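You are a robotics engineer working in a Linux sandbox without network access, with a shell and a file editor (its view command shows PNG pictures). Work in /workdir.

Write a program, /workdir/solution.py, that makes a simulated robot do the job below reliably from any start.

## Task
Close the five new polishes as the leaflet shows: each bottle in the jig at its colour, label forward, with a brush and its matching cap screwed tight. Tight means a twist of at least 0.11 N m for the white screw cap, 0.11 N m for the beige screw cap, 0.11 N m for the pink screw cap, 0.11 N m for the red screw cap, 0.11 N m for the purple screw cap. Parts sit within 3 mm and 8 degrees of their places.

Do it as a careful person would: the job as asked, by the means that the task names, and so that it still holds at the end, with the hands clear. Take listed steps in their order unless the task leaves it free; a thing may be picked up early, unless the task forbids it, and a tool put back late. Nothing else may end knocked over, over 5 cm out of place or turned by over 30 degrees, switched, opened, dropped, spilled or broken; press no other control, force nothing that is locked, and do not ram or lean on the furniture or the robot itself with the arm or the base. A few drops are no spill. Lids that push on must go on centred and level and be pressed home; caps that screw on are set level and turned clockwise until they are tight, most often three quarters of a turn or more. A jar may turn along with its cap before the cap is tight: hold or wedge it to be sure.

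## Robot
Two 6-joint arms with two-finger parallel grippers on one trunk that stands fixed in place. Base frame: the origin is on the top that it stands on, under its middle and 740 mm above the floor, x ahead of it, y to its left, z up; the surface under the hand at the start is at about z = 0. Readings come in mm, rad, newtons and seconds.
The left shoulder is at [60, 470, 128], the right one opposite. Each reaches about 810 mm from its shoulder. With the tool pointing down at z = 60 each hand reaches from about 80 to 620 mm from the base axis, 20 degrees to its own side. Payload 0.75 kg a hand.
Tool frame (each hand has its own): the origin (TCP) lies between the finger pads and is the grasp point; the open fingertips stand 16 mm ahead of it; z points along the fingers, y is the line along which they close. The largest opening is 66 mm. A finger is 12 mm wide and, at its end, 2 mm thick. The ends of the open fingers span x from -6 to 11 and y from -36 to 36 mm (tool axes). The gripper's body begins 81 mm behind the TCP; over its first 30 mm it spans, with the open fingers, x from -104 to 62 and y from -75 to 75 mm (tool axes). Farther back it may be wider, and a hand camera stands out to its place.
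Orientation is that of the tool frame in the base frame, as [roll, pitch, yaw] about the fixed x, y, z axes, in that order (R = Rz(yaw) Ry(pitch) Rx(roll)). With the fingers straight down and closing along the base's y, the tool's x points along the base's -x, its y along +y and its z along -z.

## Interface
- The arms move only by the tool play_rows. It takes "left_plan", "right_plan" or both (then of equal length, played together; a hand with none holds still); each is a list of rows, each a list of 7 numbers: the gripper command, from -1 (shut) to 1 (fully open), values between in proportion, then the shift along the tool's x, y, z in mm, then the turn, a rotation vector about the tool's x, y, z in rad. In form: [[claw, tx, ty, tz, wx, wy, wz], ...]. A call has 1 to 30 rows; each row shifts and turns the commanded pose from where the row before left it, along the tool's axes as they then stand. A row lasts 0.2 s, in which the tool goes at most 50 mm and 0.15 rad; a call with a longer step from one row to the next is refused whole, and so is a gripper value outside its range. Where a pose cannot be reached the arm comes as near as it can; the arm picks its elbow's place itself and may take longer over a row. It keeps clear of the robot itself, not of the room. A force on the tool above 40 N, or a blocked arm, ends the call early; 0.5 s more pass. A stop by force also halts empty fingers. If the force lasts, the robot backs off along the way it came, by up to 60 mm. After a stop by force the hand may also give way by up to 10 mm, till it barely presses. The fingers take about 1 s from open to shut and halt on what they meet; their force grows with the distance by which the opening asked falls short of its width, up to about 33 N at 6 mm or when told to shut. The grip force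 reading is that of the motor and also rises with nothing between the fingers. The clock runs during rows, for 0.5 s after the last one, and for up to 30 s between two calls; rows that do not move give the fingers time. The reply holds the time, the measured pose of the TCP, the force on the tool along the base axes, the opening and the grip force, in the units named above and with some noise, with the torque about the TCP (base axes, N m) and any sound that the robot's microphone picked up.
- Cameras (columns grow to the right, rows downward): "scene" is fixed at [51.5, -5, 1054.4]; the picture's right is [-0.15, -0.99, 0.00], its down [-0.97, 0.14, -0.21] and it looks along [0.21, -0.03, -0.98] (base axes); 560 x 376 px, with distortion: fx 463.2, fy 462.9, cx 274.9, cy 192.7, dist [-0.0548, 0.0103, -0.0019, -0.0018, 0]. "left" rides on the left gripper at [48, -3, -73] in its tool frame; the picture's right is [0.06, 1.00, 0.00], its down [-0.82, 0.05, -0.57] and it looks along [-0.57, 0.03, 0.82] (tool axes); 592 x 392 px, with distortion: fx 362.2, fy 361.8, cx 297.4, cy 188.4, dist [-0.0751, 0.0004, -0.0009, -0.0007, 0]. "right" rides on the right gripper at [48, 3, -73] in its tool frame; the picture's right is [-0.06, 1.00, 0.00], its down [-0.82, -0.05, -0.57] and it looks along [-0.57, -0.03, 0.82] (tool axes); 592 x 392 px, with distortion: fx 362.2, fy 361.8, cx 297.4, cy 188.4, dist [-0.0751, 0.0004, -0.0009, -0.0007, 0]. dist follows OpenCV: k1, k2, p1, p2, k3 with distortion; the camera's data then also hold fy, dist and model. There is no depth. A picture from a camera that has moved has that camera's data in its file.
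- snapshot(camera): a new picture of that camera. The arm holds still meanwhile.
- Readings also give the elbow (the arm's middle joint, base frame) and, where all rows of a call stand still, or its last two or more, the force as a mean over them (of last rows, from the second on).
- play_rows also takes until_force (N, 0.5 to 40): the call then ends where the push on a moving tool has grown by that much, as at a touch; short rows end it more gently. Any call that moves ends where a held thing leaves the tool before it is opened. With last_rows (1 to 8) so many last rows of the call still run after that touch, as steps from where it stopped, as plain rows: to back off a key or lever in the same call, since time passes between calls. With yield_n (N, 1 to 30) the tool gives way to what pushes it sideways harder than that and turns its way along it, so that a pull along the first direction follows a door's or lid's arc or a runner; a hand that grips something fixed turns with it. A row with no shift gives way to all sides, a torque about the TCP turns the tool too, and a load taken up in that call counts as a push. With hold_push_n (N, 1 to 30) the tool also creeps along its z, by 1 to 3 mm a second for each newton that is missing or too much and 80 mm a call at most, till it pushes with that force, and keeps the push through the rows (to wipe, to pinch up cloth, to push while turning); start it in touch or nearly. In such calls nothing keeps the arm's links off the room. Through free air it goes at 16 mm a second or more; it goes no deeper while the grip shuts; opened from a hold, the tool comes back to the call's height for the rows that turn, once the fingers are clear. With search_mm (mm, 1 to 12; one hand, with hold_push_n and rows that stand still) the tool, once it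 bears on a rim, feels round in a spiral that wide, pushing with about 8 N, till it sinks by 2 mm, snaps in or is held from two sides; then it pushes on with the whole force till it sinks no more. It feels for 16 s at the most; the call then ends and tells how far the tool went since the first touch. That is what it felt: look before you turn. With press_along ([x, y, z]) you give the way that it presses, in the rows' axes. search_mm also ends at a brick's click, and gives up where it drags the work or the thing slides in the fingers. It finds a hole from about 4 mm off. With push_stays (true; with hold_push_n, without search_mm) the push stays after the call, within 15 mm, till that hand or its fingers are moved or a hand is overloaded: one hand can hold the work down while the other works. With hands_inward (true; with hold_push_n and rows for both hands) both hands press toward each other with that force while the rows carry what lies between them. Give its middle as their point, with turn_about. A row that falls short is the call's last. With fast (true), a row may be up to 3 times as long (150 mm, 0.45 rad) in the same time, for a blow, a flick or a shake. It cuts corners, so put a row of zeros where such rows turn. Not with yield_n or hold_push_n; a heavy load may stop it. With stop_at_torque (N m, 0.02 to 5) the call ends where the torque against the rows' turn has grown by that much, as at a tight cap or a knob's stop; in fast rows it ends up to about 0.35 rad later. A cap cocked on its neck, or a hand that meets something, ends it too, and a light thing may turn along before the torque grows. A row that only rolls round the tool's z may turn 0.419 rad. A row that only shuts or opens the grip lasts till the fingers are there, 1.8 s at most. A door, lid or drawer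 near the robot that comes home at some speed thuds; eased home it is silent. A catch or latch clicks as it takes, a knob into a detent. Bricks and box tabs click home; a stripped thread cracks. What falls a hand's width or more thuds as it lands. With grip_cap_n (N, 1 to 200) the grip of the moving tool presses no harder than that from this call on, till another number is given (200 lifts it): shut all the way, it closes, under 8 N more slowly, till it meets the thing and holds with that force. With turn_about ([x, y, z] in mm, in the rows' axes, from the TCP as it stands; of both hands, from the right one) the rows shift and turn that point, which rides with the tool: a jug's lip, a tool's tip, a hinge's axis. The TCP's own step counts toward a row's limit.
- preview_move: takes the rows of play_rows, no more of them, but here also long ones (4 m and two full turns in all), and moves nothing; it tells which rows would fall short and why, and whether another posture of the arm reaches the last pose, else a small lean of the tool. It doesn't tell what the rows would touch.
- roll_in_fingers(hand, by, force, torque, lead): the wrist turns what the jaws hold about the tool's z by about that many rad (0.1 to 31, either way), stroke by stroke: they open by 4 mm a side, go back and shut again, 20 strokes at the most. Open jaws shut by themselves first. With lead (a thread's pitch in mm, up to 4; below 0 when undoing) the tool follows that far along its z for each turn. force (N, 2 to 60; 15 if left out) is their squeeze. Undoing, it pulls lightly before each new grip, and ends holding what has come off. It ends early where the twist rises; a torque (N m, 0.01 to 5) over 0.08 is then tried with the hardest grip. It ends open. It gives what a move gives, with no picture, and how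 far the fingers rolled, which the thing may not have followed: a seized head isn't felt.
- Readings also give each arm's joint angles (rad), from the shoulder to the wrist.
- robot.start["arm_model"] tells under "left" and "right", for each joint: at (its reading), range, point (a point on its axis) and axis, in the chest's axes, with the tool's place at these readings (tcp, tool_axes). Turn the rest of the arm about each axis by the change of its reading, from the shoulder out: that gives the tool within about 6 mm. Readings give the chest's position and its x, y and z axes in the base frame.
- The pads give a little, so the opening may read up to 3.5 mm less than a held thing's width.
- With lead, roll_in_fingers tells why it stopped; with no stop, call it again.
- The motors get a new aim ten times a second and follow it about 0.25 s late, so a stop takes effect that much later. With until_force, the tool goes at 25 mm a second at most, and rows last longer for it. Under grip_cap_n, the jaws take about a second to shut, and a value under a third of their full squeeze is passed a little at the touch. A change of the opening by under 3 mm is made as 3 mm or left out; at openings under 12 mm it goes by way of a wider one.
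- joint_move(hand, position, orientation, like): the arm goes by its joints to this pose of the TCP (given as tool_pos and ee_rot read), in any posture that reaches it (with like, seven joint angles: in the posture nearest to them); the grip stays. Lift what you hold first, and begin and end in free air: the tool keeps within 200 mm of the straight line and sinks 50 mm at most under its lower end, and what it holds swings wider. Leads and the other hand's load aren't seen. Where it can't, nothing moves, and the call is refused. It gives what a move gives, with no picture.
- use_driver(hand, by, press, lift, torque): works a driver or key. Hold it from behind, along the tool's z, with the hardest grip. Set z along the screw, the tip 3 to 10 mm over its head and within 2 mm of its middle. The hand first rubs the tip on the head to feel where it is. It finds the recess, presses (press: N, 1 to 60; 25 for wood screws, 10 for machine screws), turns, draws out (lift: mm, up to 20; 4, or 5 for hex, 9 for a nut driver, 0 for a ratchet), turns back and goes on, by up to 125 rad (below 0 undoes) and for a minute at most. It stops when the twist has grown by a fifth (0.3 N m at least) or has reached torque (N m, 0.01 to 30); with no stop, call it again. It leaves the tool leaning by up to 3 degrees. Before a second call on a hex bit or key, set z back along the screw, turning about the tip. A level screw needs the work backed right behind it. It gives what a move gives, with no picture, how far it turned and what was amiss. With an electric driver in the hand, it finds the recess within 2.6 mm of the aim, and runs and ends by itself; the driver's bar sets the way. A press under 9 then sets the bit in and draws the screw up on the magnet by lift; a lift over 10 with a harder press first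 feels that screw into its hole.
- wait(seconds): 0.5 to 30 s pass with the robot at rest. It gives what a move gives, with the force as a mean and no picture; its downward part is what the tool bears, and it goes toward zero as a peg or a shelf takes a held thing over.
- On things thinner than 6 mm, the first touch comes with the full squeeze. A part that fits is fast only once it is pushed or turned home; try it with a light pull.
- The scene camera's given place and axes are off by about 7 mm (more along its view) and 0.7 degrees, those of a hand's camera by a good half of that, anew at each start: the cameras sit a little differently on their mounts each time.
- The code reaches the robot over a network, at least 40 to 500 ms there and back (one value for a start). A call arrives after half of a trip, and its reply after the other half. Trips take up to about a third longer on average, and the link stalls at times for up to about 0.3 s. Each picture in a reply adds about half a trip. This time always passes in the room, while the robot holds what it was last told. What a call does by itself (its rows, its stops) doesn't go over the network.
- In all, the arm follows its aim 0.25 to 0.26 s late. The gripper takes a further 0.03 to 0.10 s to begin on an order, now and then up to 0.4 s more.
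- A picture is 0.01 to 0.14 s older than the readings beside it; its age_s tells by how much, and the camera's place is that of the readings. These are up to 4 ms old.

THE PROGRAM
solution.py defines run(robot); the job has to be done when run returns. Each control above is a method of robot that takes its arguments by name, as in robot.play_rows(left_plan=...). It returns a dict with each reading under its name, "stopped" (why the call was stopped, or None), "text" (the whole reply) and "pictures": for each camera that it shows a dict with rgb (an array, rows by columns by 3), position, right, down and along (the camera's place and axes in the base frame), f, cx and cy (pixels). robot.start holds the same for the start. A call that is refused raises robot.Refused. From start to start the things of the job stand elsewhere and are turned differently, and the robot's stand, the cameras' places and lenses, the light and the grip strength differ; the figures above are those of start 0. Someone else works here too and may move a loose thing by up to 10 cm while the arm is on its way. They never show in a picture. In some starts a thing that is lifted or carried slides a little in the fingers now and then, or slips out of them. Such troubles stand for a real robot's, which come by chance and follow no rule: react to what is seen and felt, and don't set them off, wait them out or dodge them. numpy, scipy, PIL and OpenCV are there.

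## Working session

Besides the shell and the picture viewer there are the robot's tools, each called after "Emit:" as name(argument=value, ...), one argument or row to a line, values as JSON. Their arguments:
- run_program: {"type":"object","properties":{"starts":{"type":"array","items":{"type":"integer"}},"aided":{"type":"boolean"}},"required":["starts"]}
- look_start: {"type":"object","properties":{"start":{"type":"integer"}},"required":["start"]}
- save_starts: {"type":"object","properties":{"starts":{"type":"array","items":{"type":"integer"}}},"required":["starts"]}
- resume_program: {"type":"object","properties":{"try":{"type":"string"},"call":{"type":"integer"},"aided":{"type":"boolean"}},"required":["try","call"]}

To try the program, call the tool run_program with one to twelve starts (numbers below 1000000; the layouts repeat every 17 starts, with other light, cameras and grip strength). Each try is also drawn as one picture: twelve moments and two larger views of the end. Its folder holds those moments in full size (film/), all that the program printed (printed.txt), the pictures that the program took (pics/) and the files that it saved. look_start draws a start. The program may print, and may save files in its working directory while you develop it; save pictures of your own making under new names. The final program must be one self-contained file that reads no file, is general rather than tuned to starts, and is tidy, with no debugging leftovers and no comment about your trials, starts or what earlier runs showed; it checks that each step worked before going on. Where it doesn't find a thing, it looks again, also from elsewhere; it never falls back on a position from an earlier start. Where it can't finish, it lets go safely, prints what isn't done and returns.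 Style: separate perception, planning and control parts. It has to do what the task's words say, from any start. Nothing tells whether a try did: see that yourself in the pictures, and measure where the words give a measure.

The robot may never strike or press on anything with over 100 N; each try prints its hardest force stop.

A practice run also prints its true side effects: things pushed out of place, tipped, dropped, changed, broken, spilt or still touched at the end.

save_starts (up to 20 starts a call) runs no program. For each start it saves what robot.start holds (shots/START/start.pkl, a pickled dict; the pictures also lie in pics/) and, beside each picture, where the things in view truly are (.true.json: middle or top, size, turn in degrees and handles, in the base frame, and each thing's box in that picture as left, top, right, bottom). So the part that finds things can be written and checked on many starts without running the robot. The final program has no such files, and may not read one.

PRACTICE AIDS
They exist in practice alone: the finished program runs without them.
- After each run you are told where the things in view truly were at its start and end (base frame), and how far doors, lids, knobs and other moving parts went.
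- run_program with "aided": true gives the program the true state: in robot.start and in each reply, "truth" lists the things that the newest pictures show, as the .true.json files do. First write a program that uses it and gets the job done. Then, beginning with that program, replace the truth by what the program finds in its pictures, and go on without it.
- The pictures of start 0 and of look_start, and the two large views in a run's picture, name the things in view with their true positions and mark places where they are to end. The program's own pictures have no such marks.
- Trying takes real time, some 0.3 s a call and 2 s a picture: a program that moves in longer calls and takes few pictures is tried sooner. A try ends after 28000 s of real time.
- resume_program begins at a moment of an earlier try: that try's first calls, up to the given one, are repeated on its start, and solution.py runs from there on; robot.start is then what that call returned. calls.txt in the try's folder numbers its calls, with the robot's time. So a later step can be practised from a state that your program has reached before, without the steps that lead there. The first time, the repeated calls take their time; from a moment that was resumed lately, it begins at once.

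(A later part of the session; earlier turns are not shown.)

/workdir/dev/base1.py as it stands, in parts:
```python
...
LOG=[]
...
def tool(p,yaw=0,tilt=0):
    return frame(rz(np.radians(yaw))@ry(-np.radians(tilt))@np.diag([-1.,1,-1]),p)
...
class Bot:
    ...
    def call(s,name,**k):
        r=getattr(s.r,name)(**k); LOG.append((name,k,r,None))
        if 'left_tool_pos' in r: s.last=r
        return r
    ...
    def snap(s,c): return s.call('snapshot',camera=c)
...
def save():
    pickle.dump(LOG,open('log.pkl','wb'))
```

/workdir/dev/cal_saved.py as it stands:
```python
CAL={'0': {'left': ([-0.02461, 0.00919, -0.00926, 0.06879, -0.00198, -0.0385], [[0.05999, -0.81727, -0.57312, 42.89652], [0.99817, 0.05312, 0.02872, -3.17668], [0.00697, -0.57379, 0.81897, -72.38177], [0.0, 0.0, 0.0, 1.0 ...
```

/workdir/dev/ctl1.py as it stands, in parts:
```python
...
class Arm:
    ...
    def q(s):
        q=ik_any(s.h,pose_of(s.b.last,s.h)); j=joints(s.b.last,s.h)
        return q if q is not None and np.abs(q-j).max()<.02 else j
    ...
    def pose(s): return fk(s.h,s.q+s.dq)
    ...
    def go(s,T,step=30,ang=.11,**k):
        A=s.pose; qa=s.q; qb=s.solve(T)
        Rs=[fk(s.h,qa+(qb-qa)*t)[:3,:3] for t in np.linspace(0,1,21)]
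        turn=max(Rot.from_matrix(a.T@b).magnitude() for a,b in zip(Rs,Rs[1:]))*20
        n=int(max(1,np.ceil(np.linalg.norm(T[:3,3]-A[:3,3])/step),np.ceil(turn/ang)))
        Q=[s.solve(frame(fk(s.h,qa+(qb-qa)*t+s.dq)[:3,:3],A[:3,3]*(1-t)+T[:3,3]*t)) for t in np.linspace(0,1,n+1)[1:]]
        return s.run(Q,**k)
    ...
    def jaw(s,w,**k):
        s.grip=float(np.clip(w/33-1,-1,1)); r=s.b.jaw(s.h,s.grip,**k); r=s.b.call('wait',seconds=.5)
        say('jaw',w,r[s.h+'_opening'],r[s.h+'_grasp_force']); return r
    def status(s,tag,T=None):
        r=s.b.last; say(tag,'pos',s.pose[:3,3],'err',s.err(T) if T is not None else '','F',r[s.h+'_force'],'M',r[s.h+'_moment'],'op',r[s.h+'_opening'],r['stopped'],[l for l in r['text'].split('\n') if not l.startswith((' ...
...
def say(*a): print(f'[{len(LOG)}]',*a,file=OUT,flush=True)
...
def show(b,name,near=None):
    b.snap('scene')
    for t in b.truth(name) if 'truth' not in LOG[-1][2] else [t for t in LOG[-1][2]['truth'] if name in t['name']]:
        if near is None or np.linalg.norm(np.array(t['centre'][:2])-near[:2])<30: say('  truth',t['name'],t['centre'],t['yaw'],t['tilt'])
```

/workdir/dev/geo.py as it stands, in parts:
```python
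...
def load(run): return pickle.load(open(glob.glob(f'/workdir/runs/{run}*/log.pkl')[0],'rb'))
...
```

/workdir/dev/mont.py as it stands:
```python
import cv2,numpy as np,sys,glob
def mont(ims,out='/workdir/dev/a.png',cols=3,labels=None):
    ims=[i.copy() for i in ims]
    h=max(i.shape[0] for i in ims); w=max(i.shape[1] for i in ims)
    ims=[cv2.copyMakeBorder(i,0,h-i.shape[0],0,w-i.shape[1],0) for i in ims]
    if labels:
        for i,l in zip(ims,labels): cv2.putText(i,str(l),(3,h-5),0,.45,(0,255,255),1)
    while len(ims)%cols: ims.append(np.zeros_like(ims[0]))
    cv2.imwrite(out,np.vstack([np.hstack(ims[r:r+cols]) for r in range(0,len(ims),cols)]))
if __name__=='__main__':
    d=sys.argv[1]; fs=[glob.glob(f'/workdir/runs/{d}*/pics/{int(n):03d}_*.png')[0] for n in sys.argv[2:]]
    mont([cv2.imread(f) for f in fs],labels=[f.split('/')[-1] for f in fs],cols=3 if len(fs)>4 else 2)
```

View /workdir/dev/a.png

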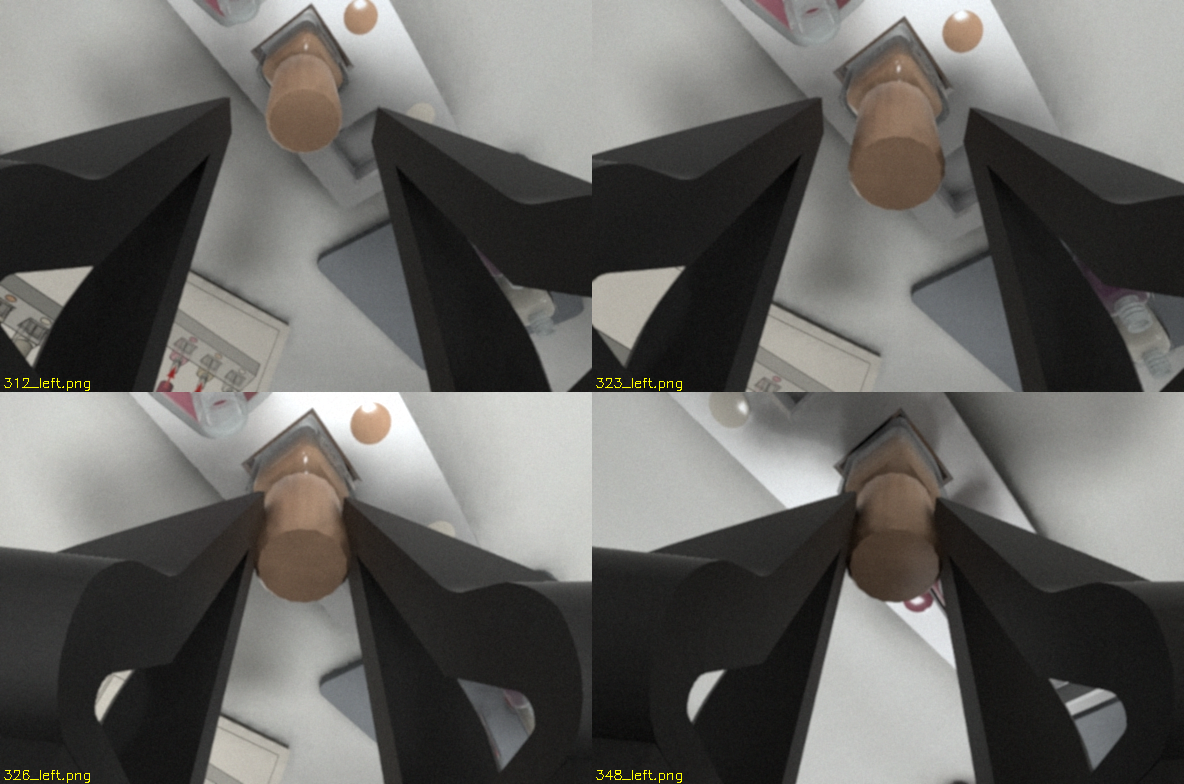

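```bash
cd /workdir/dev; sed -n '280,290p' ../runs/007_start0/calls.txt | cut -c1-150
cat > e4.py <<'E'
def rep(r): return [l for l in r['text'].split('\n') if not l.startswith(('left','right','t:','chest'))]
def run(robot):
    b=Bot(robot); L=Arm(b,'left',CAL['0']['left']); b.grip['left']=38/33-1; L.grip=38/33-1
    try:
        L.status('start'); show(b,'beige'); show(b,'jig')
        for i in range(4):
            r=b.call('roll_in_fingers',hand='left',by=3.0,force=25,torque=.16,lead=3.0); L.status(f'roll {i} {L.q[5]:.2f} t {r["t"]}'); say({k:v for k,v in r.items() if not k.startswith(('left','right','chest','text','truth'))})
            show(b,'beige'); show(b,'jig'); b.snap('left')
    finally: save()
E
cat base1.py cal_saved.py ctl1.py e4.py > ../solution.py
```

```text
280 344.1 s play_rows
281 345.4 s play_rows
282 346.8 s play_rows
283 348.2 s play_rows
284 348.5 s snapshot
285 350.0 s play_rows
286 351.2 s wait
287 351.5 s snapshot
288 353.0 s play_rows
289 354.4 s play_rows
290 355.7 s play_rows
```

Emit:
resume_program(
  try="007_start0",
  call=283,
  aided=true,
)

```text
start 0: the program ran to its end; ended at 499 s after 18 calls; force stops 0; side effects: none; picture: runs/008_start0/film.png
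truly, at the start (base frame, mm): capping jig middle [300.0, 0.0, 12.0], turned -90.0 degrees; square white bottle middle [274.0, 268.0, 34.0], turned -90.0 degrees; polish brush middle [353.0, -194.0, 38.0], turned -90.0 degrees; square beige bottle middle [346.0, 206.0, 34.0], turned -90.0 degrees; polish brush middle [353.0, -231.0, 38.0], turned -90.0 degrees; square pink bottle middle [299.0, 327.0, 34.0], turned -11.0 degrees; polish brush middle [353.0, -268.0, 38.0], turned -90.0 degrees; square red bottle middle [322.0, 264.0, 34.0], turned -15.0 degrees; polish brush middle [353.0, -305.0, 38.0], turned -90.0 degrees; square purple bottle middle [274.0, 206.0, 34.0], turned -90.0 degrees; polish brush middle [353.0, -342.0, 38.0], turned -90.0 degrees; white screw cap middle [167.0, -364.0, 11.0], turned 11.0 degrees; beige screw cap middle [185.0, -128.0, 11.0], turned 110.0 degrees; pink screw cap middle [354.0, -421.0, 11.0], turned 170.0 degrees; red screw cap middle [166.0, -220.0, 11.0], turned 17.0 degrees; purple screw cap middle [283.0, -280.0, 19.0], turned 10.0 degrees
truly, at the end (base frame, mm): capping jig middle [300.0, 0.0, 12.0], turned -90.0 degrees; polish brush middle [306.0, -4.0, 48.0], turned -64.0 degrees; square beige bottle middle [307.0, 54.0, 36.0], turned -90.0 degrees; square pink bottle middle [306.0, 8.0, 35.0], turned -90.0 degrees; polish brush middle [350.0, -270.0, 38.0], turned -90.0 degrees; square red bottle middle [322.0, 264.0, 34.0], turned -15.0 degrees; polish brush middle [350.0, -306.0, 38.0], turned -89.0 degrees; square purple bottle middle [274.0, 206.0, 34.0], turned -90.0 degrees; polish brush middle [351.0, -343.0, 38.0], turned -89.0 degrees; white screw cap middle [167.0, -364.0, 11.0], turned 11.0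 degrees; beige screw cap middle [307.0, 54.0, 66.0], turned -107.0 degrees; pink screw cap middle [354.0, -421.0, 11.0], turned 170.0 degrees; red screw cap middle [166.0, -220.0, 11.0], turned 17.0 degrees; purple screw cap middle [281.0, -283.0, 19.0], turned 11.0 degrees; cap board middle [307.0, -270.0, 27.0], turned -90.0 degrees; bottle board middle [310.0, 268.0, 4.0], turned -90.0 degrees
```

```bash
cd /workdir/dev; cat ../runs/008_start0/out.txt | cut -c1-500; cat ../runs/008_start0/calls.txt | tail -19
```

```text
[1] start pos [306.37  54.46  82.38] err  F [4.0, -5.3, -0.2] M [0.13, 0.14, -0.04] op 38.1 None []
[2]   truth square beige bottle [307.0, 55.0, 36.0] -90.0 0
[2]   truth beige screw cap [307.0, 55.0, 71.0] -156.0 0
[3]   truth capping jig [300.0, 0.0, 12.0] -90.0 0
[4] roll 0 1.13 t 357.4 pos [305.17  55.05  81.5 ] err  F [1.3, -2.3, -1.1] M [-0.09, -0.1, -0.02] op 33.0 None ['fingers rolled: 3.002', 'strokes: 2']
[4] {'stopped': None, 't': 357.4, 'fingers rolled': 3.002, 'strokes': 2, 'pictures': {}}
[5]   truth square beige bottle [307.0, 54.0, 36.0] -90.0 0
[6]   truth capping jig [300.0, 0.0, 12.0] -90.0 0
[8] roll 1 2.03 t 375.3 pos [305.12  55.32  80.1 ] err  F [0.2, -2.5, 0.5] M [0.11, 0.09, 0.01] op 33.9 None ['fingers rolled: 3.002', 'strokes: 3']
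[8] {'stopped': None, 't': 375.3, 'fingers rolled': 3.002, 'strokes': 3, 'pictures': {}}
[9]   truth square beige bottle [306.0, 54.0, 36.0] -90.0 0
[9]   truth beige screw cap [306.0, 54.0, 68.0] -137.0 0
[10]   truth capping jig [300.0, 0.0, 12.0] -90.0 0
[12] roll 2 1.85 t 433.8 pos [302.69  55.85  74.74] err  F [1.0, 0.0, 2.6] M [-0.07, 0.02, 0.02] op 65.4 None ['fingers rolled: 3.002', 'strokes: 4']
[12] {'stopped': None, 't': 433.8, 'fingers rolled': 3.002, 'strokes': 4, 'pictures': {}}
[13]   truth square beige bottle [306.0, 54.0, 36.0] -92.0 0
[13]   truth beige screw cap [306.0, 54.0, 67.0] 58.0 0
[14]   truth capping jig [300.0, 0.0, 12.0] -90.0 0
[16] roll 3 1.59 t 497.7 pos [302.8   51.96  74.95] err  F [0.8, -2.4, 1.8] M [0.07, 0.09, -0.01] op 66.0 None ['fingers rolled: 3.002', 'strokes: 4']
[16] {'stopped': None, 't': 497.7, 'fingers rolled': 3.002, 'strokes': 4, 'pictures': {}}
[17]   truth square beige bottle [307.0, 54.0, 36.0] -90.0 0
[17]   truth beige screw cap [307.0, 54.0, 66.0] -107.0 0
[18]   truth capping jig [300.0, 0.0, 12.0] -90.0 0
283 348.0 s play_rows
284 348.3 s snapshot
285 348.7 s snapshot
286 357.4 s roll_in_fingers
287 357.7 s snapshot
288 358.1 s snapshot
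289 358.5 s snapshot
290 375.3 s roll_in_fingers
291 375.5 s snapshot
292 375.9 s snapshot
293 376.3 s snapshot
294 433.8 s roll_in_fingers
295 434.0 s snapshot
296 434.5 s snapshot
297 434.9 s snapshot
298 497.7 s roll_in_fingers
299 497.9 s snapshot
300 498.3 s snapshot
301 498.7 s snapshot
```

```bash
cd /workdir/dev; cat > e4.py <<'E'
def run(robot):
    b=Bot(robot); L=Arm(b,'left',CAL['0']['left']); b.grip['left']=1; L.grip=1
    try:
        say(robot.start.keys())
        r=b.call('wait',seconds=.5)
        for i in range(3):
            r=b.call('roll_in_fingers',hand='left',by=3.0,force=25,torque=.16,lead=3.0); L.status(f'roll {i} {L.q[5]:.2f} t {r["t"]}'); say({k:v for k,v in r.items() if not k.startswith(('left','right','chest','text','truth'))})
            show(b,'beige'); show(b,'jig'); b.snap('left')
    finally: save()
E
sed -i "s/b=Bot(robot); L=Arm/b=Bot(robot); b.call('wait',seconds=.5); L=Arm/" e4.py
cat base1.py cal_saved.py ctl1.py e4.py > ../solution.py
```

```text
(no output)
```

Emit:
resume_program(
  try="008_start0",
  call=298,
  aided=true,
)

```text
start 0: the program ran to its end; ended at 580 s after 14 calls; force stops 0; side effects: none; picture: runs/009_start0/film.png
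truly, at the start (base frame, mm): capping jig middle [300.0, 0.0, 12.0], turned -90.0 degrees; square white bottle middle [274.0, 268.0, 34.0], turned -90.0 degrees; polish brush middle [353.0, -194.0, 38.0], turned -90.0 degrees; square beige bottle middle [346.0, 206.0, 34.0], turned -90.0 degrees; polish brush middle [353.0, -231.0, 38.0], turned -90.0 degrees; square pink bottle middle [299.0, 327.0, 34.0], turned -11.0 degrees; polish brush middle [353.0, -268.0, 38.0], turned -90.0 degrees; square red bottle middle [322.0, 264.0, 34.0], turned -15.0 degrees; polish brush middle [353.0, -305.0, 38.0], turned -90.0 degrees; square purple bottle middle [274.0, 206.0, 34.0], turned -90.0 degrees; polish brush middle [353.0, -342.0, 38.0], turned -90.0 degrees; white screw cap middle [167.0, -364.0, 11.0], turned 11.0 degrees; beige screw cap middle [185.0, -128.0, 11.0], turned 110.0 degrees; pink screw cap middle [354.0, -421.0, 11.0], turned 170.0 degrees; red screw cap middle [166.0, -220.0, 11.0], turned 17.0 degrees; purple screw cap middle [283.0, -280.0, 19.0], turned 10.0 degrees
truly, at the end (base frame, mm): capping jig middle [300.0, 0.0, 12.0], turned -90.0 degrees; square white bottle middle [274.0, 268.0, 34.0], turned -90.0 degrees; polish brush middle [306.0, -4.0, 48.0], turned -64.0 degrees; square beige bottle middle [306.0, 54.0, 36.0], turned -91.0 degrees; square pink bottle middle [306.0, 8.0, 35.0], turned -90.0 degrees; polish brush middle [350.0, -270.0, 38.0], turned -90.0 degrees; square red bottle middle [322.0, 264.0, 34.0], turned -15.0 degrees; polish brush middle [350.0, -306.0, 38.0], turned -89.0 degrees; square purple bottle middle [274.0, 206.0, 34.0], turned -90.0 degrees; polish brush middle [351.0, -343.0, 38.0], turned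 -89.0 degrees; white screw cap middle [167.0, -364.0, 11.0], turned 11.0 degrees; beige screw cap middle [306.0, 54.0, 65.0], turned -176.0 degrees; pink screw cap middle [354.0, -421.0, 11.0], turned 170.0 degrees; red screw cap middle [166.0, -220.0, 11.0], turned 17.0 degrees; purple screw cap middle [281.0, -283.0, 19.0], turned 11.0 degrees; cap board middle [307.0, -270.0, 27.0], turned -90.0 degrees
```

```bash
cd /workdir/dev; cat ../runs/009_start0/out.txt | cut -c1-500; cat ../runs/009_start0/calls.txt | tail -14;  cat ../runs/009_start0/printed.txt
```

```text
[2] dict_keys(['stopped', 'text', 't', 'left_tool_pos', 'left_ee_rot', 'left_force', 'left_mean force', 'left_moment', 'left_opening', 'left_grasp_force', 'left_joint angles', 'left_elbow', 'right_tool_pos', 'right_ee_rot', 'right_force', 'right_mean force', 'right_moment', 'right_opening', 'right_grasp_force', 'right_joint angles', 'right_elbow', 'chest position', 'chest axes', 'fingers rolled', 'strokes', 'truth', 'pictures', 'arm_model'])
[4] roll 0 0.80 t 548.1 pos [306.15  53.13  76.61] err  F [2.2, -2.6, 0.2] M [0.01, 0.07, 0.02] op 66.0 the twist at the wrist rose to the torque asked for ['fingers rolled: 1.152', 'strokes: 4', 'stopped: the twist at the wrist rose to the torque asked for']
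[4] {'stopped': 'the twist at the wrist rose to the torque asked for', 't': 548.1, 'fingers rolled': 1.152, 'strokes': 4, 'pictures': {}}
[5]   truth square beige bottle [307.0, 54.0, 36.0] -90.0 0
[5]   truth beige screw cap [307.0, 54.0, 65.0] -175.0 0
[6]   truth capping jig [300.0, 0.0, 12.0] -90.0 0
[8] roll 1 1.31 t 564.7 pos [305.54  53.05  76.17] err  F [-1.6, 1.8, -0.3] M [-0.17, -0.14, 0.0] op 32.7 the twist at the wrist rose to the torque asked for ['fingers rolled: 0.454', 'strokes: 2', 'stopped: the twist at the wrist rose to the torque asked for']
[8] {'stopped': 'the twist at the wrist rose to the torque asked for', 't': 564.7, 'fingers rolled': 0.454, 'strokes': 2, 'pictures': {}}
[9]   truth square beige bottle [306.0, 54.0, 36.0] -89.0 0
[9]   truth beige screw cap [306.0, 54.0, 65.0] -175.0 0
[10]   truth capping jig [300.0, 0.0, 12.0] -90.0 0
[12] roll 2 1.52 t 579.0 pos [304.63  52.79  76.62] err  F [0.0, 0.7, -0.7] M [-0.11, -0.12, -0.01] op 33.0 the twist at the wrist rose to the torque asked for ['fingers rolled: 0.07', 'strokes: 2', 'stopped: the twist at the wrist rose to the torque asked for']
[12] {'stopped': 'the twist at the wrist rose to the torque asked for', 't': 579.0, 'fingers rolled': 0.07, 'strokes': 2, 'pictures': {}}
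[13]   truth square beige bottle [306.0, 54.0, 36.0] -91.0 0
[13]   truth beige screw cap [306.0, 54.0, 65.0] -176.0 0
[14]   truth capping jig [300.0, 0.0, 12.0] -90.0 0
299 498.9 s wait
300 500.2 s wait
301 548.1 s roll_in_fingers
302 548.4 s snapshot
303 548.8 s snapshot
304 549.2 s snapshot
305 564.7 s roll_in_fingers
306 565.0 s snapshot
307 565.4 s snapshot
308 565.8 s snapshot
309 579.0 s roll_in_fingers
310 579.2 s snapshot
311 579.6 s snapshot
312 580.0 s snapshot
```

```bash
cd /workdir/dev; cat > e4.py <<'E'
def run(robot):
    b=Bot(robot); b.call('wait',seconds=.5); L=Arm(b,'left',CAL['0']['left']); b.grip['left']=38/33-1; L.grip=38/33-1
    def tr():
        b.snap('scene'); return [(t['name'][:9],t['centre'],t['yaw'],t['tilt']) for t in LOG[-1][2]['truth'] if 'beige' in t['name'] or 'jig' in t['name']]
    def turn(n,a,w=38,lead=0,**k):
        r=b.call('play_rows',left_plan=[[w/33-1,0,0,lead*a/6.283,0,0,a]]*n+[[w/33-1,0,0,0,0,0,0]]*(0 if k else 2),**k)
        say(f't {r["t"]} q5 {L.q[5]:.3f}',L.pose[:3,3],'F',r['left_force'],'M',r['left_moment'],r['left_opening'],r['stopped']); return r
    try:
        b.snap('scene'); say([t for t in LOG[-1][2]['truth'] if 'beige screw' in t['name']])
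        turn(3,-.3); 
        for s in range(2):
            L.jaw(0); r=turn(28,.2,0,lead=3,hold_push_n=3,stop_at_torque=.15); say(tr())
            L.aim=L.q; L.jaw(32); turn(14,-.4,32)
        L.jaw(0)
        for i in range(8): turn(1,.15,0,lead=3)
        say(tr())
        for i in range(40):
            turn(1,.03,0,lead=3)
            if i%4==3: say(tr())
    finally: save()
E
cat base1.py cal_saved.py ctl1.py e4.py > ../solution.py
```

```text
(no output)
```

Emit:
resume_program(
  try="007_start0",
  call=283,
  aided=true,
)

```text
start 0: the program ran to its end; ended at 456 s after 78 calls; force stops 0; side effects: pb beige is still touched; pb cap beige is still touched; picture: runs/010_start0/film.png
truly, at the start (base frame, mm): capping jig middle [300.0, 0.0, 12.0], turned -90.0 degrees; square white bottle middle [274.0, 268.0, 34.0], turned -90.0 degrees; polish brush middle [353.0, -194.0, 38.0], turned -90.0 degrees; square beige bottle middle [346.0, 206.0, 34.0], turned -90.0 degrees; polish brush middle [353.0, -231.0, 38.0], turned -90.0 degrees; square pink bottle middle [299.0, 327.0, 34.0], turned -11.0 degrees; polish brush middle [353.0, -268.0, 38.0], turned -90.0 degrees; square red bottle middle [322.0, 264.0, 34.0], turned -15.0 degrees; polish brush middle [353.0, -305.0, 38.0], turned -90.0 degrees; square purple bottle middle [274.0, 206.0, 34.0], turned -90.0 degrees; polish brush middle [353.0, -342.0, 38.0], turned -90.0 degrees; white screw cap middle [167.0, -364.0, 11.0], turned 11.0 degrees; beige screw cap middle [185.0, -128.0, 11.0], turned 110.0 degrees; pink screw cap middle [354.0, -421.0, 11.0], turned 170.0 degrees; red screw cap middle [166.0, -220.0, 11.0], turned 17.0 degrees; purple screw cap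 middle [283.0, -280.0, 19.0], turned 10.0 degrees
truly, at the end (base frame, mm): capping jig middle [300.0, 0.0, 12.0], turned -90.0 degrees; square white bottle middle [274.0, 268.0, 34.0], turned -90.0 degrees; polish brush middle [306.0, -9.0, 46.0], turned -74.0 degrees; square beige bottle middle [308.0, 52.0, 37.0], turned -91.0 degrees; square pink bottle middle [306.0, 8.0, 39.0], turned -90.0 degrees; polish brush middle [350.0, -270.0, 38.0], turned -90.0 degrees; square red bottle middle [322.0, 264.0, 34.0], turned -15.0 degrees; polish brush middle [350.0, -306.0, 38.0], turned -89.0 degrees; square purple bottle middle [274.0, 206.0, 34.0], turned -90.0 degrees; polish brush middle [351.0, -343.0, 38.0], turned -89.0 degrees; white screw cap middle [167.0, -364.0, 11.0], turned 11.0 degrees; beige screw cap middle [309.0, 51.0, 66.0], turned 175.0 degrees; pink screw cap middle [354.0, -421.0, 11.0], turned 170.0 degrees; red screw cap middle [166.0, -220.0, 11.0], turned 17.0 degrees; purple screw cap middle [281.0, -283.0, 19.0], turned 11.0 degrees; cap board middle [307.0, -270.0, 27.0], turned -90.0 degrees
```

```bash
cd /workdir/dev; cat ../runs/010_start0/out.txt | cut -c1-330;  cat ../runs/010_start0/printed.txt
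```

```text
[3] [{'name': 'beige screw cap', 'centre': [307.0, 55.0, 71.0], 'size': [22.0, 22.0, 32.0], 'yaw': -156.0, 'tilt': 0, 'foot_top_z': [55.0, 87.0]}]
[4] t 351.4 q5 -2.772 [306.68  54.42  82.24] F [3.1, -3.2, -1.5] M [-0.03, 0.05, 0.01] 38.1 None
[6] jaw 0 20.4 33.2
[7] t 360.5 q5 2.822 [306.83  53.54  79.34] F [0.0, 0.7, 9.1] M [0.25, 0.1, -0.03] 20.4 None
[8] [('capping j', [300.0, 0.0, 12.0], -90.0, 0), ('square be', [307.0, 53.0, 35.0], -90.0, 0), ('beige scr', [307.0, 53.0, 68.0], -116.0, 0)]
[10] jaw 32 32.4 0.0
[11] t 367.3 q5 -2.770 [306.05  52.7   73.54] F [-1.1, 3.4, 0.6] M [-0.04, -0.01, 0.0] 32.4 None
[13] jaw 0 20.4 33.0
[14] t 376.1 q5 2.819 [306.63  53.28  70.36] F [0.2, 2.1, 6.5] M [0.26, 0.24, 0.02] 20.4 None
[15] [('capping j', [300.0, 0.0, 12.0], -90.0, 0), ('square be', [306.0, 54.0, 36.0], -91.0, 1), ('beige scr', [306.0, 53.0, 66.0], -81.0, 1)]
[17] jaw 32 32.4 0.1
[18] t 382.9 q5 -2.769 [304.95  51.98  65.51] F [0.5, 0.1, 1.1] M [0.09, 0.04, -0.02] 32.4 None
[20] jaw 0 20.7 33.2
[21] t 386.7 q5 -2.629 [305.16  52.07  65.23] F [-1.1, 4.0, 2.1] M [-0.08, -0.01, 0.02] 20.7 None
[22] t 388.1 q5 -2.476 [305.06  52.07  65.22] F [-2.4, 4.0, 2.2] M [-0.16, -0.07, 0.02] 20.7 None
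[23] t 389.5 q5 -2.325 [304.85  52.08  65.11] F [-3.0, 3.5, 1.4] M [-0.11, -0.06, 0.02] 20.7 None
[24] t 390.9 q5 -2.174 [304.65  51.99  65.  ] F [1.6, -1.9, 5.5] M [0.26, 0.16, -0.03] 20.7 None
[25] t 392.2 q5 -2.023 [304.75  52.1   65.08] F [-3.3, 4.6, 1.9] M [-0.08, -0.05, 0.05] 20.7 None
[26] t 393.6 q5 -1.878 [304.55  52.2   64.98] F [-2.6, 1.7, 3.8] M [0.08, 0.06, 0.02] 20.7 None
[27] t 395.0 q5 -1.726 [304.37  52.41  64.88] F [-1.5, 1.9, 4.7] M [0.11, 0.07, 0.03] 20.7 None
[28] t 396.3 q5 -1.578 [304.28  52.61  64.69] F [-0.1, 2.1, 5.5] M [0.19, 0.13, 0.02] 20.7 None
[29] [('capping j', [300.0, 0.0, 12.0], -90.0, 0), ('square be', [306.0, 54.0, 36.0], -90.0, 1), ('beige scr', [306.0, 54.0, 65.0], -149.0, 1)]
[30] t 398.1 q5 -1.550 [304.08  52.62  64.79] F [0.2, 1.1, 5.8] M [0.27, 0.22, 0.03] 20.7 None
[31] t 399.5 q5 -1.520 [304.08  52.62  64.78] F [0.3, 0.3, 7.3] M [0.33, 0.27, -0.01] 20.7 None
[32] t 400.9 q5 -1.495 [304.18  52.6   64.7 ] F [0.0, 0.0, 5.4] M [0.31, 0.24, 0.01] 20.7 None
[33] t 402.3 q5 -1.456 [304.17  52.71  64.58] F [1.2, -1.5, 6.1] M [0.26, 0.24, 0.04] 20.7 None
[34] [('capping j', [300.0, 0.0, 12.0], -90.0, 0), ('square be', [306.0, 53.0, 36.0], -90.0, 0), ('beige scr', [306.0, 53.0, 65.0], -157.0, 0)]
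[35] t 404.1 q5 -1.432 [304.17  52.72  64.58] F [-0.5, 0.0, 5.0] M [0.27, 0.24, 0.08] 20.7 None
[36] t 405.5 q5 -1.410 [304.17  52.81  64.6 ] F [0.3, 0.3, 5.7] M [0.23, 0.23, 0.08] 20.7 None
[37] t 406.8 q5 -1.377 [304.17  52.91  64.59] F [-1.5, 1.6, 4.7] M [0.19, 0.16, 0.1] 20.7 None
[38] t 408.2 q5 -1.347 [304.18  52.9   64.6 ] F [-0.2, 1.8, 4.7] M [0.23, 0.17, 0.11] 20.7 None
[39] [('capping j', [300.0, 0.0, 12.0], -90.0, 0), ('square be', [307.0, 54.0, 35.0], -90.0, 0), ('beige scr', [306.0, 54.0, 65.0], -163.0, 0)]
[40] t 410.0 q5 -1.318 [304.18  53.01  64.49] F [-0.8, 1.2, 6.9] M [0.18, 0.14, 0.13] 20.7 None
[41] t 411.4 q5 -1.292 [304.18  53.12  64.48] F [-1.3, 2.3, 5.8] M [0.21, 0.15, 0.15] 20.7 None
[42] t 412.8 q5 -1.260 [303.78  53.41  64.3 ] F [-1.1, 1.8, 6.0] M [0.11, 0.07, 0.13] 20.7 None
[43] t 414.1 q5 -1.233 [303.69  53.52  64.29] F [-3.6, 3.6, 5.4] M [0.05, 0.04, 0.17] 20.7 None
[44] [('capping j', [300.0, 0.0, 12.0], -90.0, 0), ('square be', [306.0, 54.0, 35.0], -91.0, 0), ('beige scr', [306.0, 54.0, 65.0], -170.0, 0)]
[45] t 415.9 q5 -1.201 [303.59  53.72  64.29] F [-2.6, 5.1, 6.8] M [0.11, 0.04, 0.18] 20.7 None
[46] t 417.3 q5 -1.171 [303.5   53.83  64.28] F [-3.3, 4.0, 5.5] M [0.05, 0.02, 0.16] 20.7 None
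[47] t 418.7 q5 -1.143 [303.41  53.94  64.28] F [-3.0, 4.4, 4.4] M [0.03, 0.06, 0.21] 20.7 None
[48] t 420.0 q5 -1.117 [303.51  53.83  64.39] F [-2.5, 4.6, 4.5] M [0.01, 0.0, 0.23] 20.7 None
[49] [('capping j', [300.0, 0.0, 12.0], -90.0, 0), ('square be', [306.0, 54.0, 36.0], -93.0, 0), ('beige scr', [306.0, 54.0, 65.0], -176.0, 0)]
[50] t 421.8 q5 -1.089 [303.5   53.84  64.48] F [-4.9, 7.3, 3.1] M [-0.06, -0.03, 0.23] 20.7 None
[51] t 423.2 q5 -1.063 [303.52  53.93  64.49] F [-4.3, 7.1, 3.5] M [-0.04, -0.01, 0.27] 20.7 None
[52] t 424.6 q5 -1.029 [303.42  53.94  64.48] F [-4.8, 7.0, 1.2] M [-0.07, -0.06, 0.27] 20.7 None
[53] t 426.0 q5 -1.004 [303.43  54.03  64.5 ] F [-4.1, 7.0, 2.8] M [-0.06, -0.06, 0.32] 20.7 None
[54] [('capping j', [300.0, 0.0, 12.0], -90.0, 0), ('square be', [306.0, 54.0, 36.0], -93.0, 0), ('beige scr', [306.0, 54.0, 65.0], 178.0, 0)]
[55] t 427.8 q5 -0.956 [303.04  54.25  64.48] F [-4.3, 6.9, 1.7] M [-0.02, -0.01, 0.14] 20.4 None
[56] t 429.1 q5 -0.931 [303.14  54.36  64.47] F [-4.9, 7.4, 4.7] M [-0.02, -0.04, 0.18] 20.4 None
[57] t 430.5 q5 -0.894 [302.95  54.47  64.46] F [-3.8, 5.8, 7.8] M [0.23, -0.05, 0.2] 20.1 None
[58] t 431.9 q5 -0.877 [302.77  54.57  64.49] F [-4.4, 7.5, 6.8] M [0.07, 0.07, 0.24] 20.1 None
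[59] [('capping j', [300.0, 0.0, 12.0], -90.0, 0), ('square be', [306.0, 54.0, 36.0], -92.0, 1), ('beige scr', [307.0, 54.0, 65.0], 178.0, 1)]
[60] t 433.7 q5 -0.846 [302.56  54.68  64.67] F [-4.9, 6.2, 7.1] M [0.17, -0.04, 0.22] 20.1 None
[61] t 435.1 q5 -0.823 [302.47  54.79  64.66] F [-1.5, 3.2, 10.6] M [0.41, 0.16, 0.27] 20.1 None
[62] t 436.5 q5 -0.794 [302.37  54.89  64.77] F [-3.3, 4.5, 8.6] M [0.26, 0.12, 0.25] 19.8 None
[63] t 437.9 q5 -0.764 [302.27  54.98  64.77] F [-3.6, 4.8, 9.1] M [0.27, 0.1, 0.25] 19.8 None
[64] [('capping j', [300.0, 0.0, 12.0], -90.0, 0), ('square be', [307.0, 54.0, 36.0], -92.0, 1), ('beige scr', [307.0, 53.0, 66.0], 177.0, 1)]
[65] t 439.6 q5 -0.737 [302.27  55.08  64.87] F [-5.9, 7.7, 7.7] M [0.21, 0.11, 0.32] 19.8 None
[66] t 441.0 q5 -0.710 [302.18  55.19  64.87] F [-6.0, 7.6, 8.5] M [0.25, 0.08, 0.33] 19.8 None
[67] t 442.4 q5 -0.678 [302.08  55.2   64.96] F [-5.7, 7.8, 8.1] M [0.2, 0.07, 0.36] 19.8 None
[68] t 443.7 q5 -0.639 [302.08  55.19  64.96] F [-4.6, 7.7, 9.0] M [0.28, 0.09, 0.22] 19.5 None
[69] [('capping j', [300.0, 0.0, 12.0], -90.0, 0), ('square be', [307.0, 53.0, 36.0], -90.0, 2), ('beige scr', [308.0, 53.0, 66.0], 177.0, 2)]
[70] t 445.5 q5 -0.606 [301.79  55.18  64.98] F [-5.7, 9.0, 11.4] M [0.21, 0.04, 0.17] 19.2 None
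[71] t 446.9 q5 -0.574 [301.8   55.5   65.07] F [-5.2, 8.2, 10.7] M [0.27, 0.11, 0.22] 18.9 None
[72] t 448.3 q5 -0.530 [301.82  56.11  64.87] F [-5.7, 9.0, 11.9] M [0.2, 0.04, 0.08] 18.3 None
[73] t 449.7 q5 -0.513 [301.81  56.2   64.98] F [-3.3, 5.8, 11.4] M [0.36, 0.14, 0.17] 18.3 None
[74] [('capping j', [300.0, 0.0, 12.0], -90.0, 0), ('square be', [307.0, 53.0, 36.0], -90.0, 3), ('beige scr', [309.0, 52.0, 66.0], 177.0, 3)]
[75] t 451.5 q5 -0.486 [301.83  56.29  65.1 ] F [-7.5, 11.5, 6.7] M [0.27, 0.12, 0.22] 18.3 None
[76] t 452.8 q5 -0.461 [301.94  56.28  65.21] F [-6.0, 9.3, 8.8] M [0.28, 0.11, 0.23] 18.0 None
[77] t 454.2 q5 -0.428 [301.93  56.29  65.3 ] F [-4.4, 8.6, 9.3] M [0.31, 0.12, 0.19] 18.3 None
[78] t 455.6 q5 -0.404 [301.84  56.29  65.41] F [-5.6, 9.1, 8.6] M [0.3, 0.14, 0.3] 18.3 None
[79] [('capping j', [300.0, 0.0, 12.0], -90.0, 0), ('square be', [308.0, 52.0, 37.0], -91.0, 4), ('beige scr', [309.0, 51.0, 66.0], 175.0, 4)]
```

```bash
cd /workdir/dev; cat > t10.py <<'E'
import json,glob,numpy as np
for s in range(17):
    T={}
    for f in sorted(glob.glob(f'../shots/{s}/**/*.true.json',recursive=True)):
        d=json.load(open(f)); d=d if isinstance(d,list) else d.get('things',d)
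        for t in d: T[(t['name'],tuple(t.get('centre',t.get('top',[0]))))]=t
    T=list(T.values())
    if s==0: print(set(t['name'] for t in T)); print([t for t in T if 'leaf' in t['name'] or 'board' in t['name']])
    def f(k): return ' '.join(f"({t['centre'][0]:.0f},{t['centre'][1]:.0f}|{t['yaw']:.0f}{'' if t['tilt']in(0,90) else '/%d'%t['tilt']})" for t in T if k in t['name'])
    j=[t for t in T if 'jig' in t['name']][0]; a=np.radians(j['yaw']); P=[np.array(j['centre'][:2])+(i-2)*54*np.array([np.cos(a),np.sin(a)])+6*np.array([-np.sin(a),np.cos(a)]) for i in range(5)]
    print(s,'jig',f('jig'),'leaf',f('leaf'),'boards',f('board'),'maxL %.0f maxR %.0f'%(max(np.linalg.norm(p-[60,470]) for p in P),max(np.linalg.norm(p-[60,-470]) for p in P)))
E
python3 t10.py
```

```text
{'square white bottle', 'white screw cap', 'purple screw cap', 'square red bottle', 'square beige bottle', 'square pink bottle', 'polish brush', 'pink screw cap', 'capping jig', 'red screw cap', 'beige screw cap', 'square purple bottle'}
[]
0 jig (300,0|-90) leaf  boards  maxL 628 maxR 628
1 jig (300,0|-90) leaf  boards  maxL 628 maxR 628
2 jig (250,50|-90) leaf  boards  maxL 563 maxR 658
3 jig (250,50|-90) leaf  boards  maxL 563 maxR 658
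4 jig (217,18|9) leaf  boards  maxL 503 maxR 574
5 jig (300,100|-90) leaf  boards  maxL 538 maxR 721
6 jig (300,100|-90) leaf  boards  maxL 538 maxR 721
7 jig (250,100|-90) leaf  boards  maxL 517 maxR 706
8 jig (250,50|-90) leaf  boards  maxL 563 maxR 658
9 jig (324,-8|116) leaf  boards  maxL 654 maxR 595
10 jig (250,50|-90) leaf  boards  maxL 563 maxR 658
11 jig (300,-50|-90) leaf  boards  maxL 674 maxR 582
12 jig (277,39|19) leaf  boards  maxL 503 maxR 635
13 jig (275,51|83) leaf  boards  maxL 561 maxR 667
14 jig (200,0|-90) leaf  boards  maxL 596 maxR 596
15 jig (235,56|-150) leaf (502,-2|-84) boards  maxL 481 maxR 636
16 jig (224,70|-70) leaf  boards  maxL 540 maxR 657
```

```bash
cd /workdir/dev; python3 - <<'E'
import cv2,glob
from mont import mont
for k,ss in enumerate([[2,4,5,7,9,11],[12,13,14,15,16,1]]):
    mont([cv2.imread(glob.glob(f'../shots/{s}/**/*scene.png',recursive=True)[0]) for s in ss],out=f'm{k}.png',labels=ss)
E
cat ../shots/15/pics/*left.true.json | python3 -c "
import json,sys
d=json.load(sys.stdin); print(str(d)[:900])"; grep -l leaf ../shots/*/pics/*.true.json; grep -h -A12 leaflet ../shots/15/pics/*.true.json | tr -d ' \n' | cut -c1-400
```

```text
{'time_s': 0.0, 'things': [{'name': 'capping jig', 'centre': [235.0, 56.0, 12.0], 'size': [270.0, 72.0, 24.0], 'yaw': -150.0, 'tilt': 0, 'foot_top_z': [0.0, 24.0], 'box': [134, -31, 309, 99]}, {'name': 'square white bottle', 'centre': [224.0, 318.0, 34.0], 'size': [28.0, 28.0, 51.0], 'yaw': -90.0, 'tilt': 0, 'foot_top_z': [8.0, 59.0]}, {'name': 'polish brush', 'centre': [303.0, -144.0, 38.0], 'size': [12.0, 12.0, 51.0], 'yaw': -90.0, 'tilt': 0, 'foot_top_z': [12.0, 63.0]}, {'name': 'square beige bottle', 'centre': [276.0, 257.0, 34.0], 'size': [28.0, 28.0, 51.0], 'yaw': 152.0, 'tilt': 0, 'foot_top_z':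 [8.0, 59.0], 'box': [439, -28, 505, -2]}, {'name': 'polish brush', 'centre': [303.0, -181.0, 38.0], 'size': [12.0, 12.0, 51.0], 'yaw': -90.0, 'tilt': 0, 'foot_top_z': [12.0, 63.0]}, {'name': 'square pink bottle', 'centre': [245.0, 379.0, 34.0], 'size': [28.0, 28.0, 51.0], 'yaw': 145.0, 'til
../shots/15/pics/000_left.true.json
../shots/15/pics/000_right.true.json
../shots/15/pics/000_scene.true.json
{"time_s":0.0,"things":[{"name":"cappingjig","centre":[235.0,56.0,12.0],"size":[270.0,72.0,24.0],"yaw":-150.0,"tilt":0,"foot_top_z":[0.0,24.0],"box":[134,-31,309,99]},{"name":"squarewhitebottle","centre":[224.0,318.0,34.0],"size":[28.0,28.0,51.0],"yaw":-90.0,"tilt":0,"foot_top_z":[8.0,59.0]},{"name":"polishbrush","centre":[303.0,-144.0,38.0],"size":[12.0,12.0,51.0],"yaw":-90.0,"tilt":0,"foot_top_z
```

View /workdir/dev/m0.png

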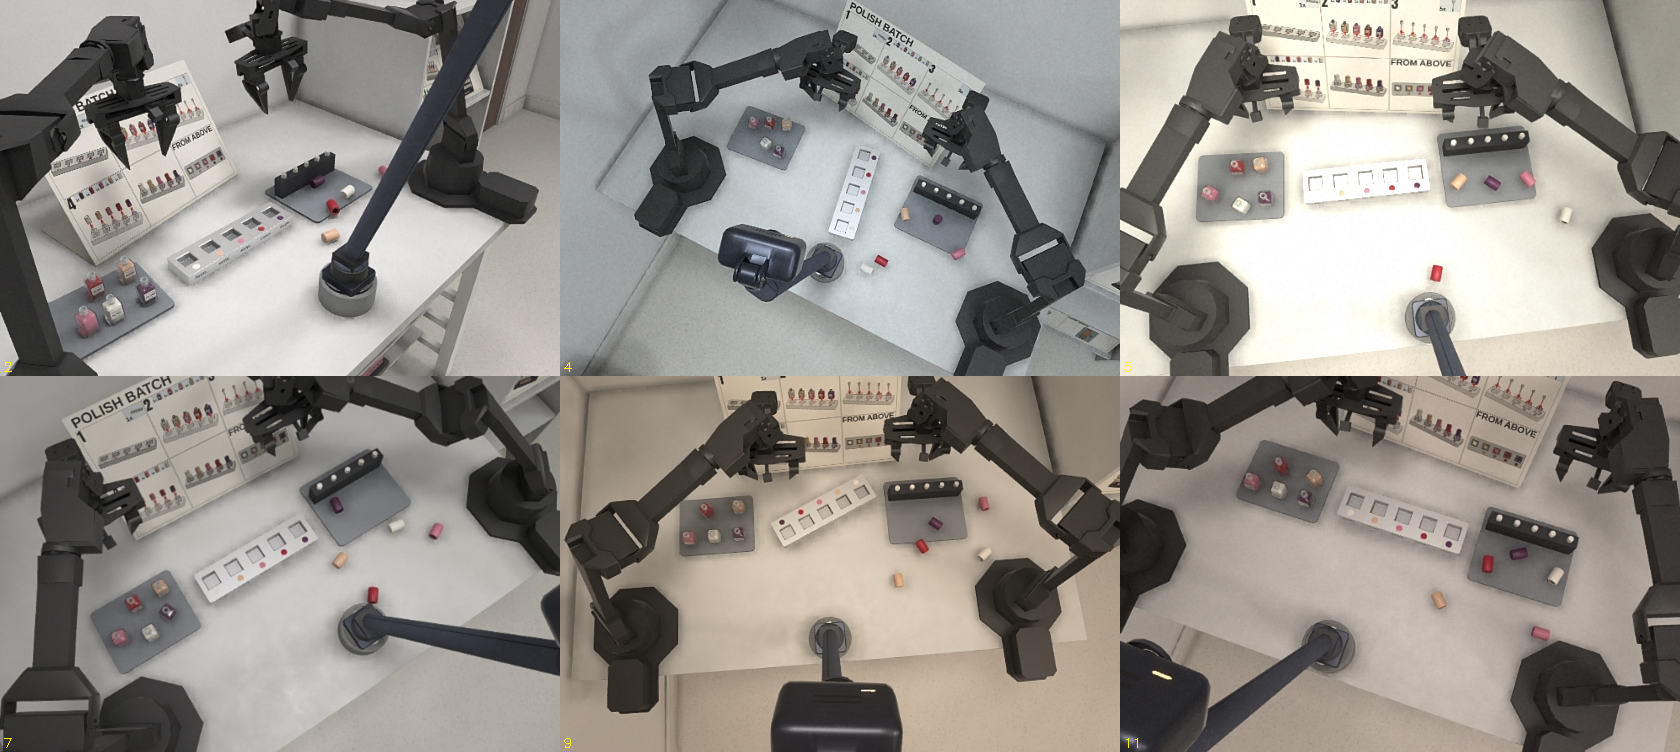

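View /workdir/dev/m1.png

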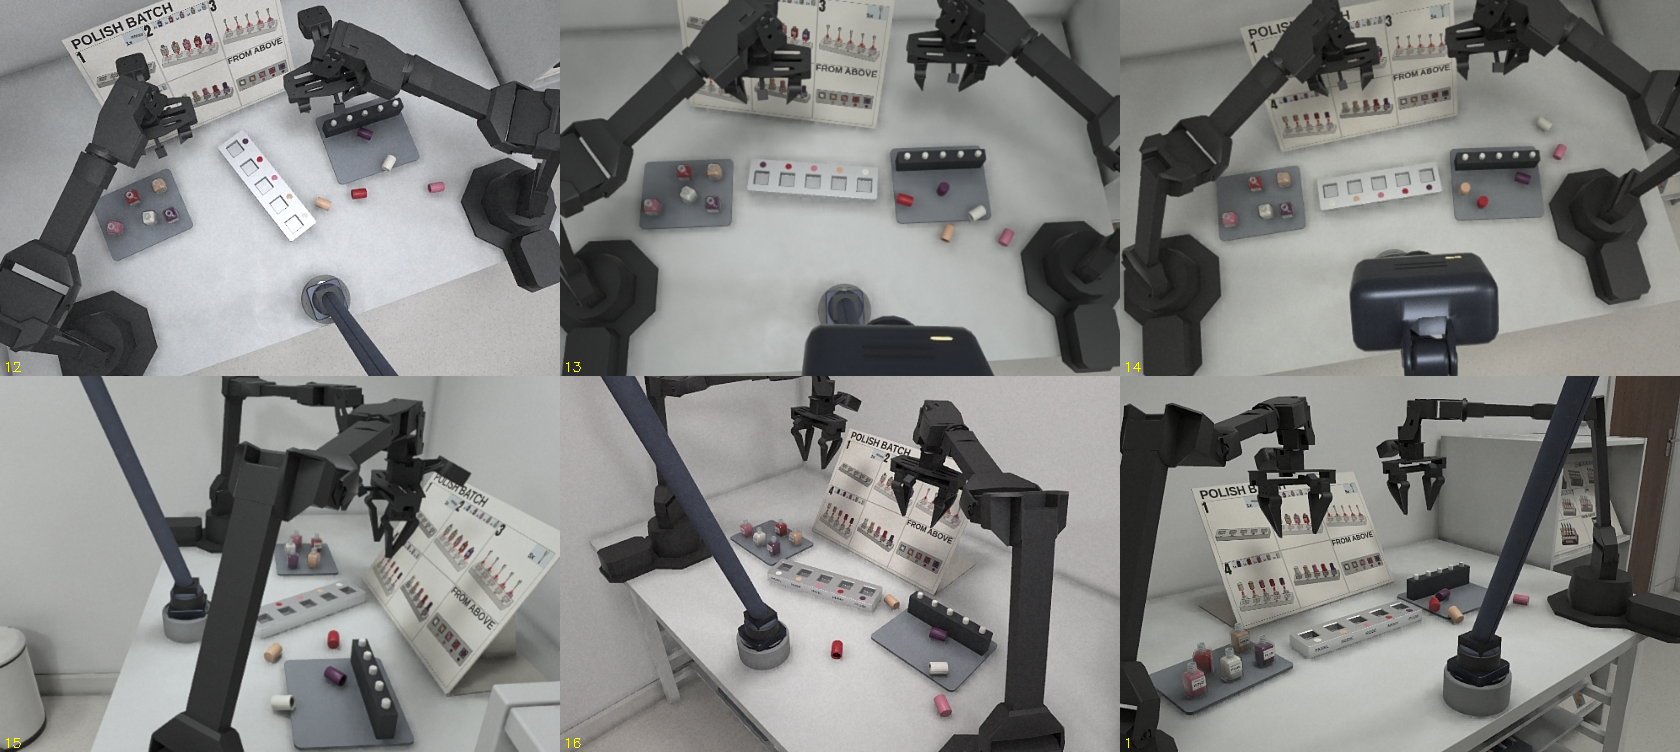

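```bash
cd /workdir/dev; python3 - <<'E'
import json
d=json.load(open('../shots/15/pics/000_scene.true.json'))
print([t for t in d['things'] if 'leaf' in t['name']])
E
cat > e5.py <<'E'
def run(robot):
    b=Bot(robot); L=Arm(b,'left',CAL['0']['left']); R=Arm(b,'right',CAL['0']['right'])
    try:
        R.go(tool([260,-260,230],60,20)); 
        for z,y,ws in((230,-40,(66,26)),(330,-150,(66,))):
            R.go(tool([260,y-40,z],90,55),hold=2)
            for hd in (0,-90):
                L.go(tool([260,110,200],hd),hold=3)
                for w in ws:
                    L.jaw(w); b.snap('right')
        L.go(tool([260,110,200],-90,0)); R.go(tool([260,-200,130],90,85),hold=2); b.snap('right')
        L.go(tool([260,110,200],0,0),hold=2); b.snap('right')
    finally: save()
E
cat base1.py cal_saved.py ctl1.py e5.py > ../solution.py
```

```text
[{'name': 'polish batch leaflet', 'centre': [502.0, -2.0, 133.0], 'size': [420.0, 193.0, 265.0], 'yaw': -84.0, 'tilt': 0, 'foot_top_z': [0.0, 265.0], 'box': [361, 96, 565, 322]}]
```

Emit:
run_program(
  starts=[0],
  aided=true,
)

```text
start 0: the program ran to its end; ended at 51 s after 30 calls; force stops 0; side effects: none; picture: runs/011_start0/film.png
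truly, at the start (base frame, mm): capping jig middle [300.0, 0.0, 12.0], turned -90.0 degrees; square white bottle middle [274.0, 268.0, 34.0], turned -90.0 degrees; polish brush middle [353.0, -194.0, 38.0], turned -90.0 degrees; square beige bottle middle [346.0, 206.0, 34.0], turned -90.0 degrees; polish brush middle [353.0, -231.0, 38.0], turned -90.0 degrees; square pink bottle middle [299.0, 327.0, 34.0], turned -11.0 degrees; polish brush middle [353.0, -268.0, 38.0], turned -90.0 degrees; square red bottle middle [322.0, 264.0, 34.0], turned -15.0 degrees; polish brush middle [353.0, -305.0, 38.0], turned -90.0 degrees; square purple bottle middle [274.0, 206.0, 34.0], turned -90.0 degrees; polish brush middle [353.0, -342.0, 38.0], turned -90.0 degrees; white screw cap middle [167.0, -364.0, 11.0], turned 11.0 degrees; beige screw cap middle [185.0, -128.0, 11.0], turned 110.0 degrees; pink screw cap middle [354.0, -421.0, 11.0], turned 170.0 degrees; red screw cap middle [166.0, -220.0, 11.0], turned 17.0 degrees; purple screw cap middle [283.0, -280.0, 19.0], turned 10.0 degrees
truly, at the end (base frame, mm): capping jig middle [300.0, 0.0, 12.0], turned -90.0 degrees; polish brush middle [353.0, -194.0, 38.0], turned -90.0 degrees; square beige bottle middle [346.0, 206.0, 34.0], turned -90.0 degrees; polish brush middle [353.0, -231.0, 38.0], turned -90.0 degrees; square pink bottle middle [299.0, 327.0, 34.0], turned -11.0 degrees; square red bottle middle [322.0, 264.0, 34.0], turned -15.0 degrees; square purple bottle middle [274.0, 206.0, 34.0], turned -90.0 degrees; polish brush middle [353.0, -342.0, 38.0], turned -90.0 degrees; white screw cap middle [167.0, -364.0, 11.0], turned 11.0 degrees; beige screw cap middle [185.0, -128.0, 11.0], turned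 110.0 degrees; pink screw cap middle [354.0, -421.0, 11.0], turned 170.0 degrees; red screw cap middle [166.0, -220.0, 11.0], turned 17.0 degrees; purple screw cap middle [283.0, -280.0, 19.0], turned 10.0 degrees; cap board middle [310.0, -268.0, 27.0], turned -90.0 degrees; bottle board middle [310.0, 268.0, 4.0], turned -90.0 degrees; polish batch leaflet middle [578.0, 39.0, 133.0], turned -79.0 degrees
```

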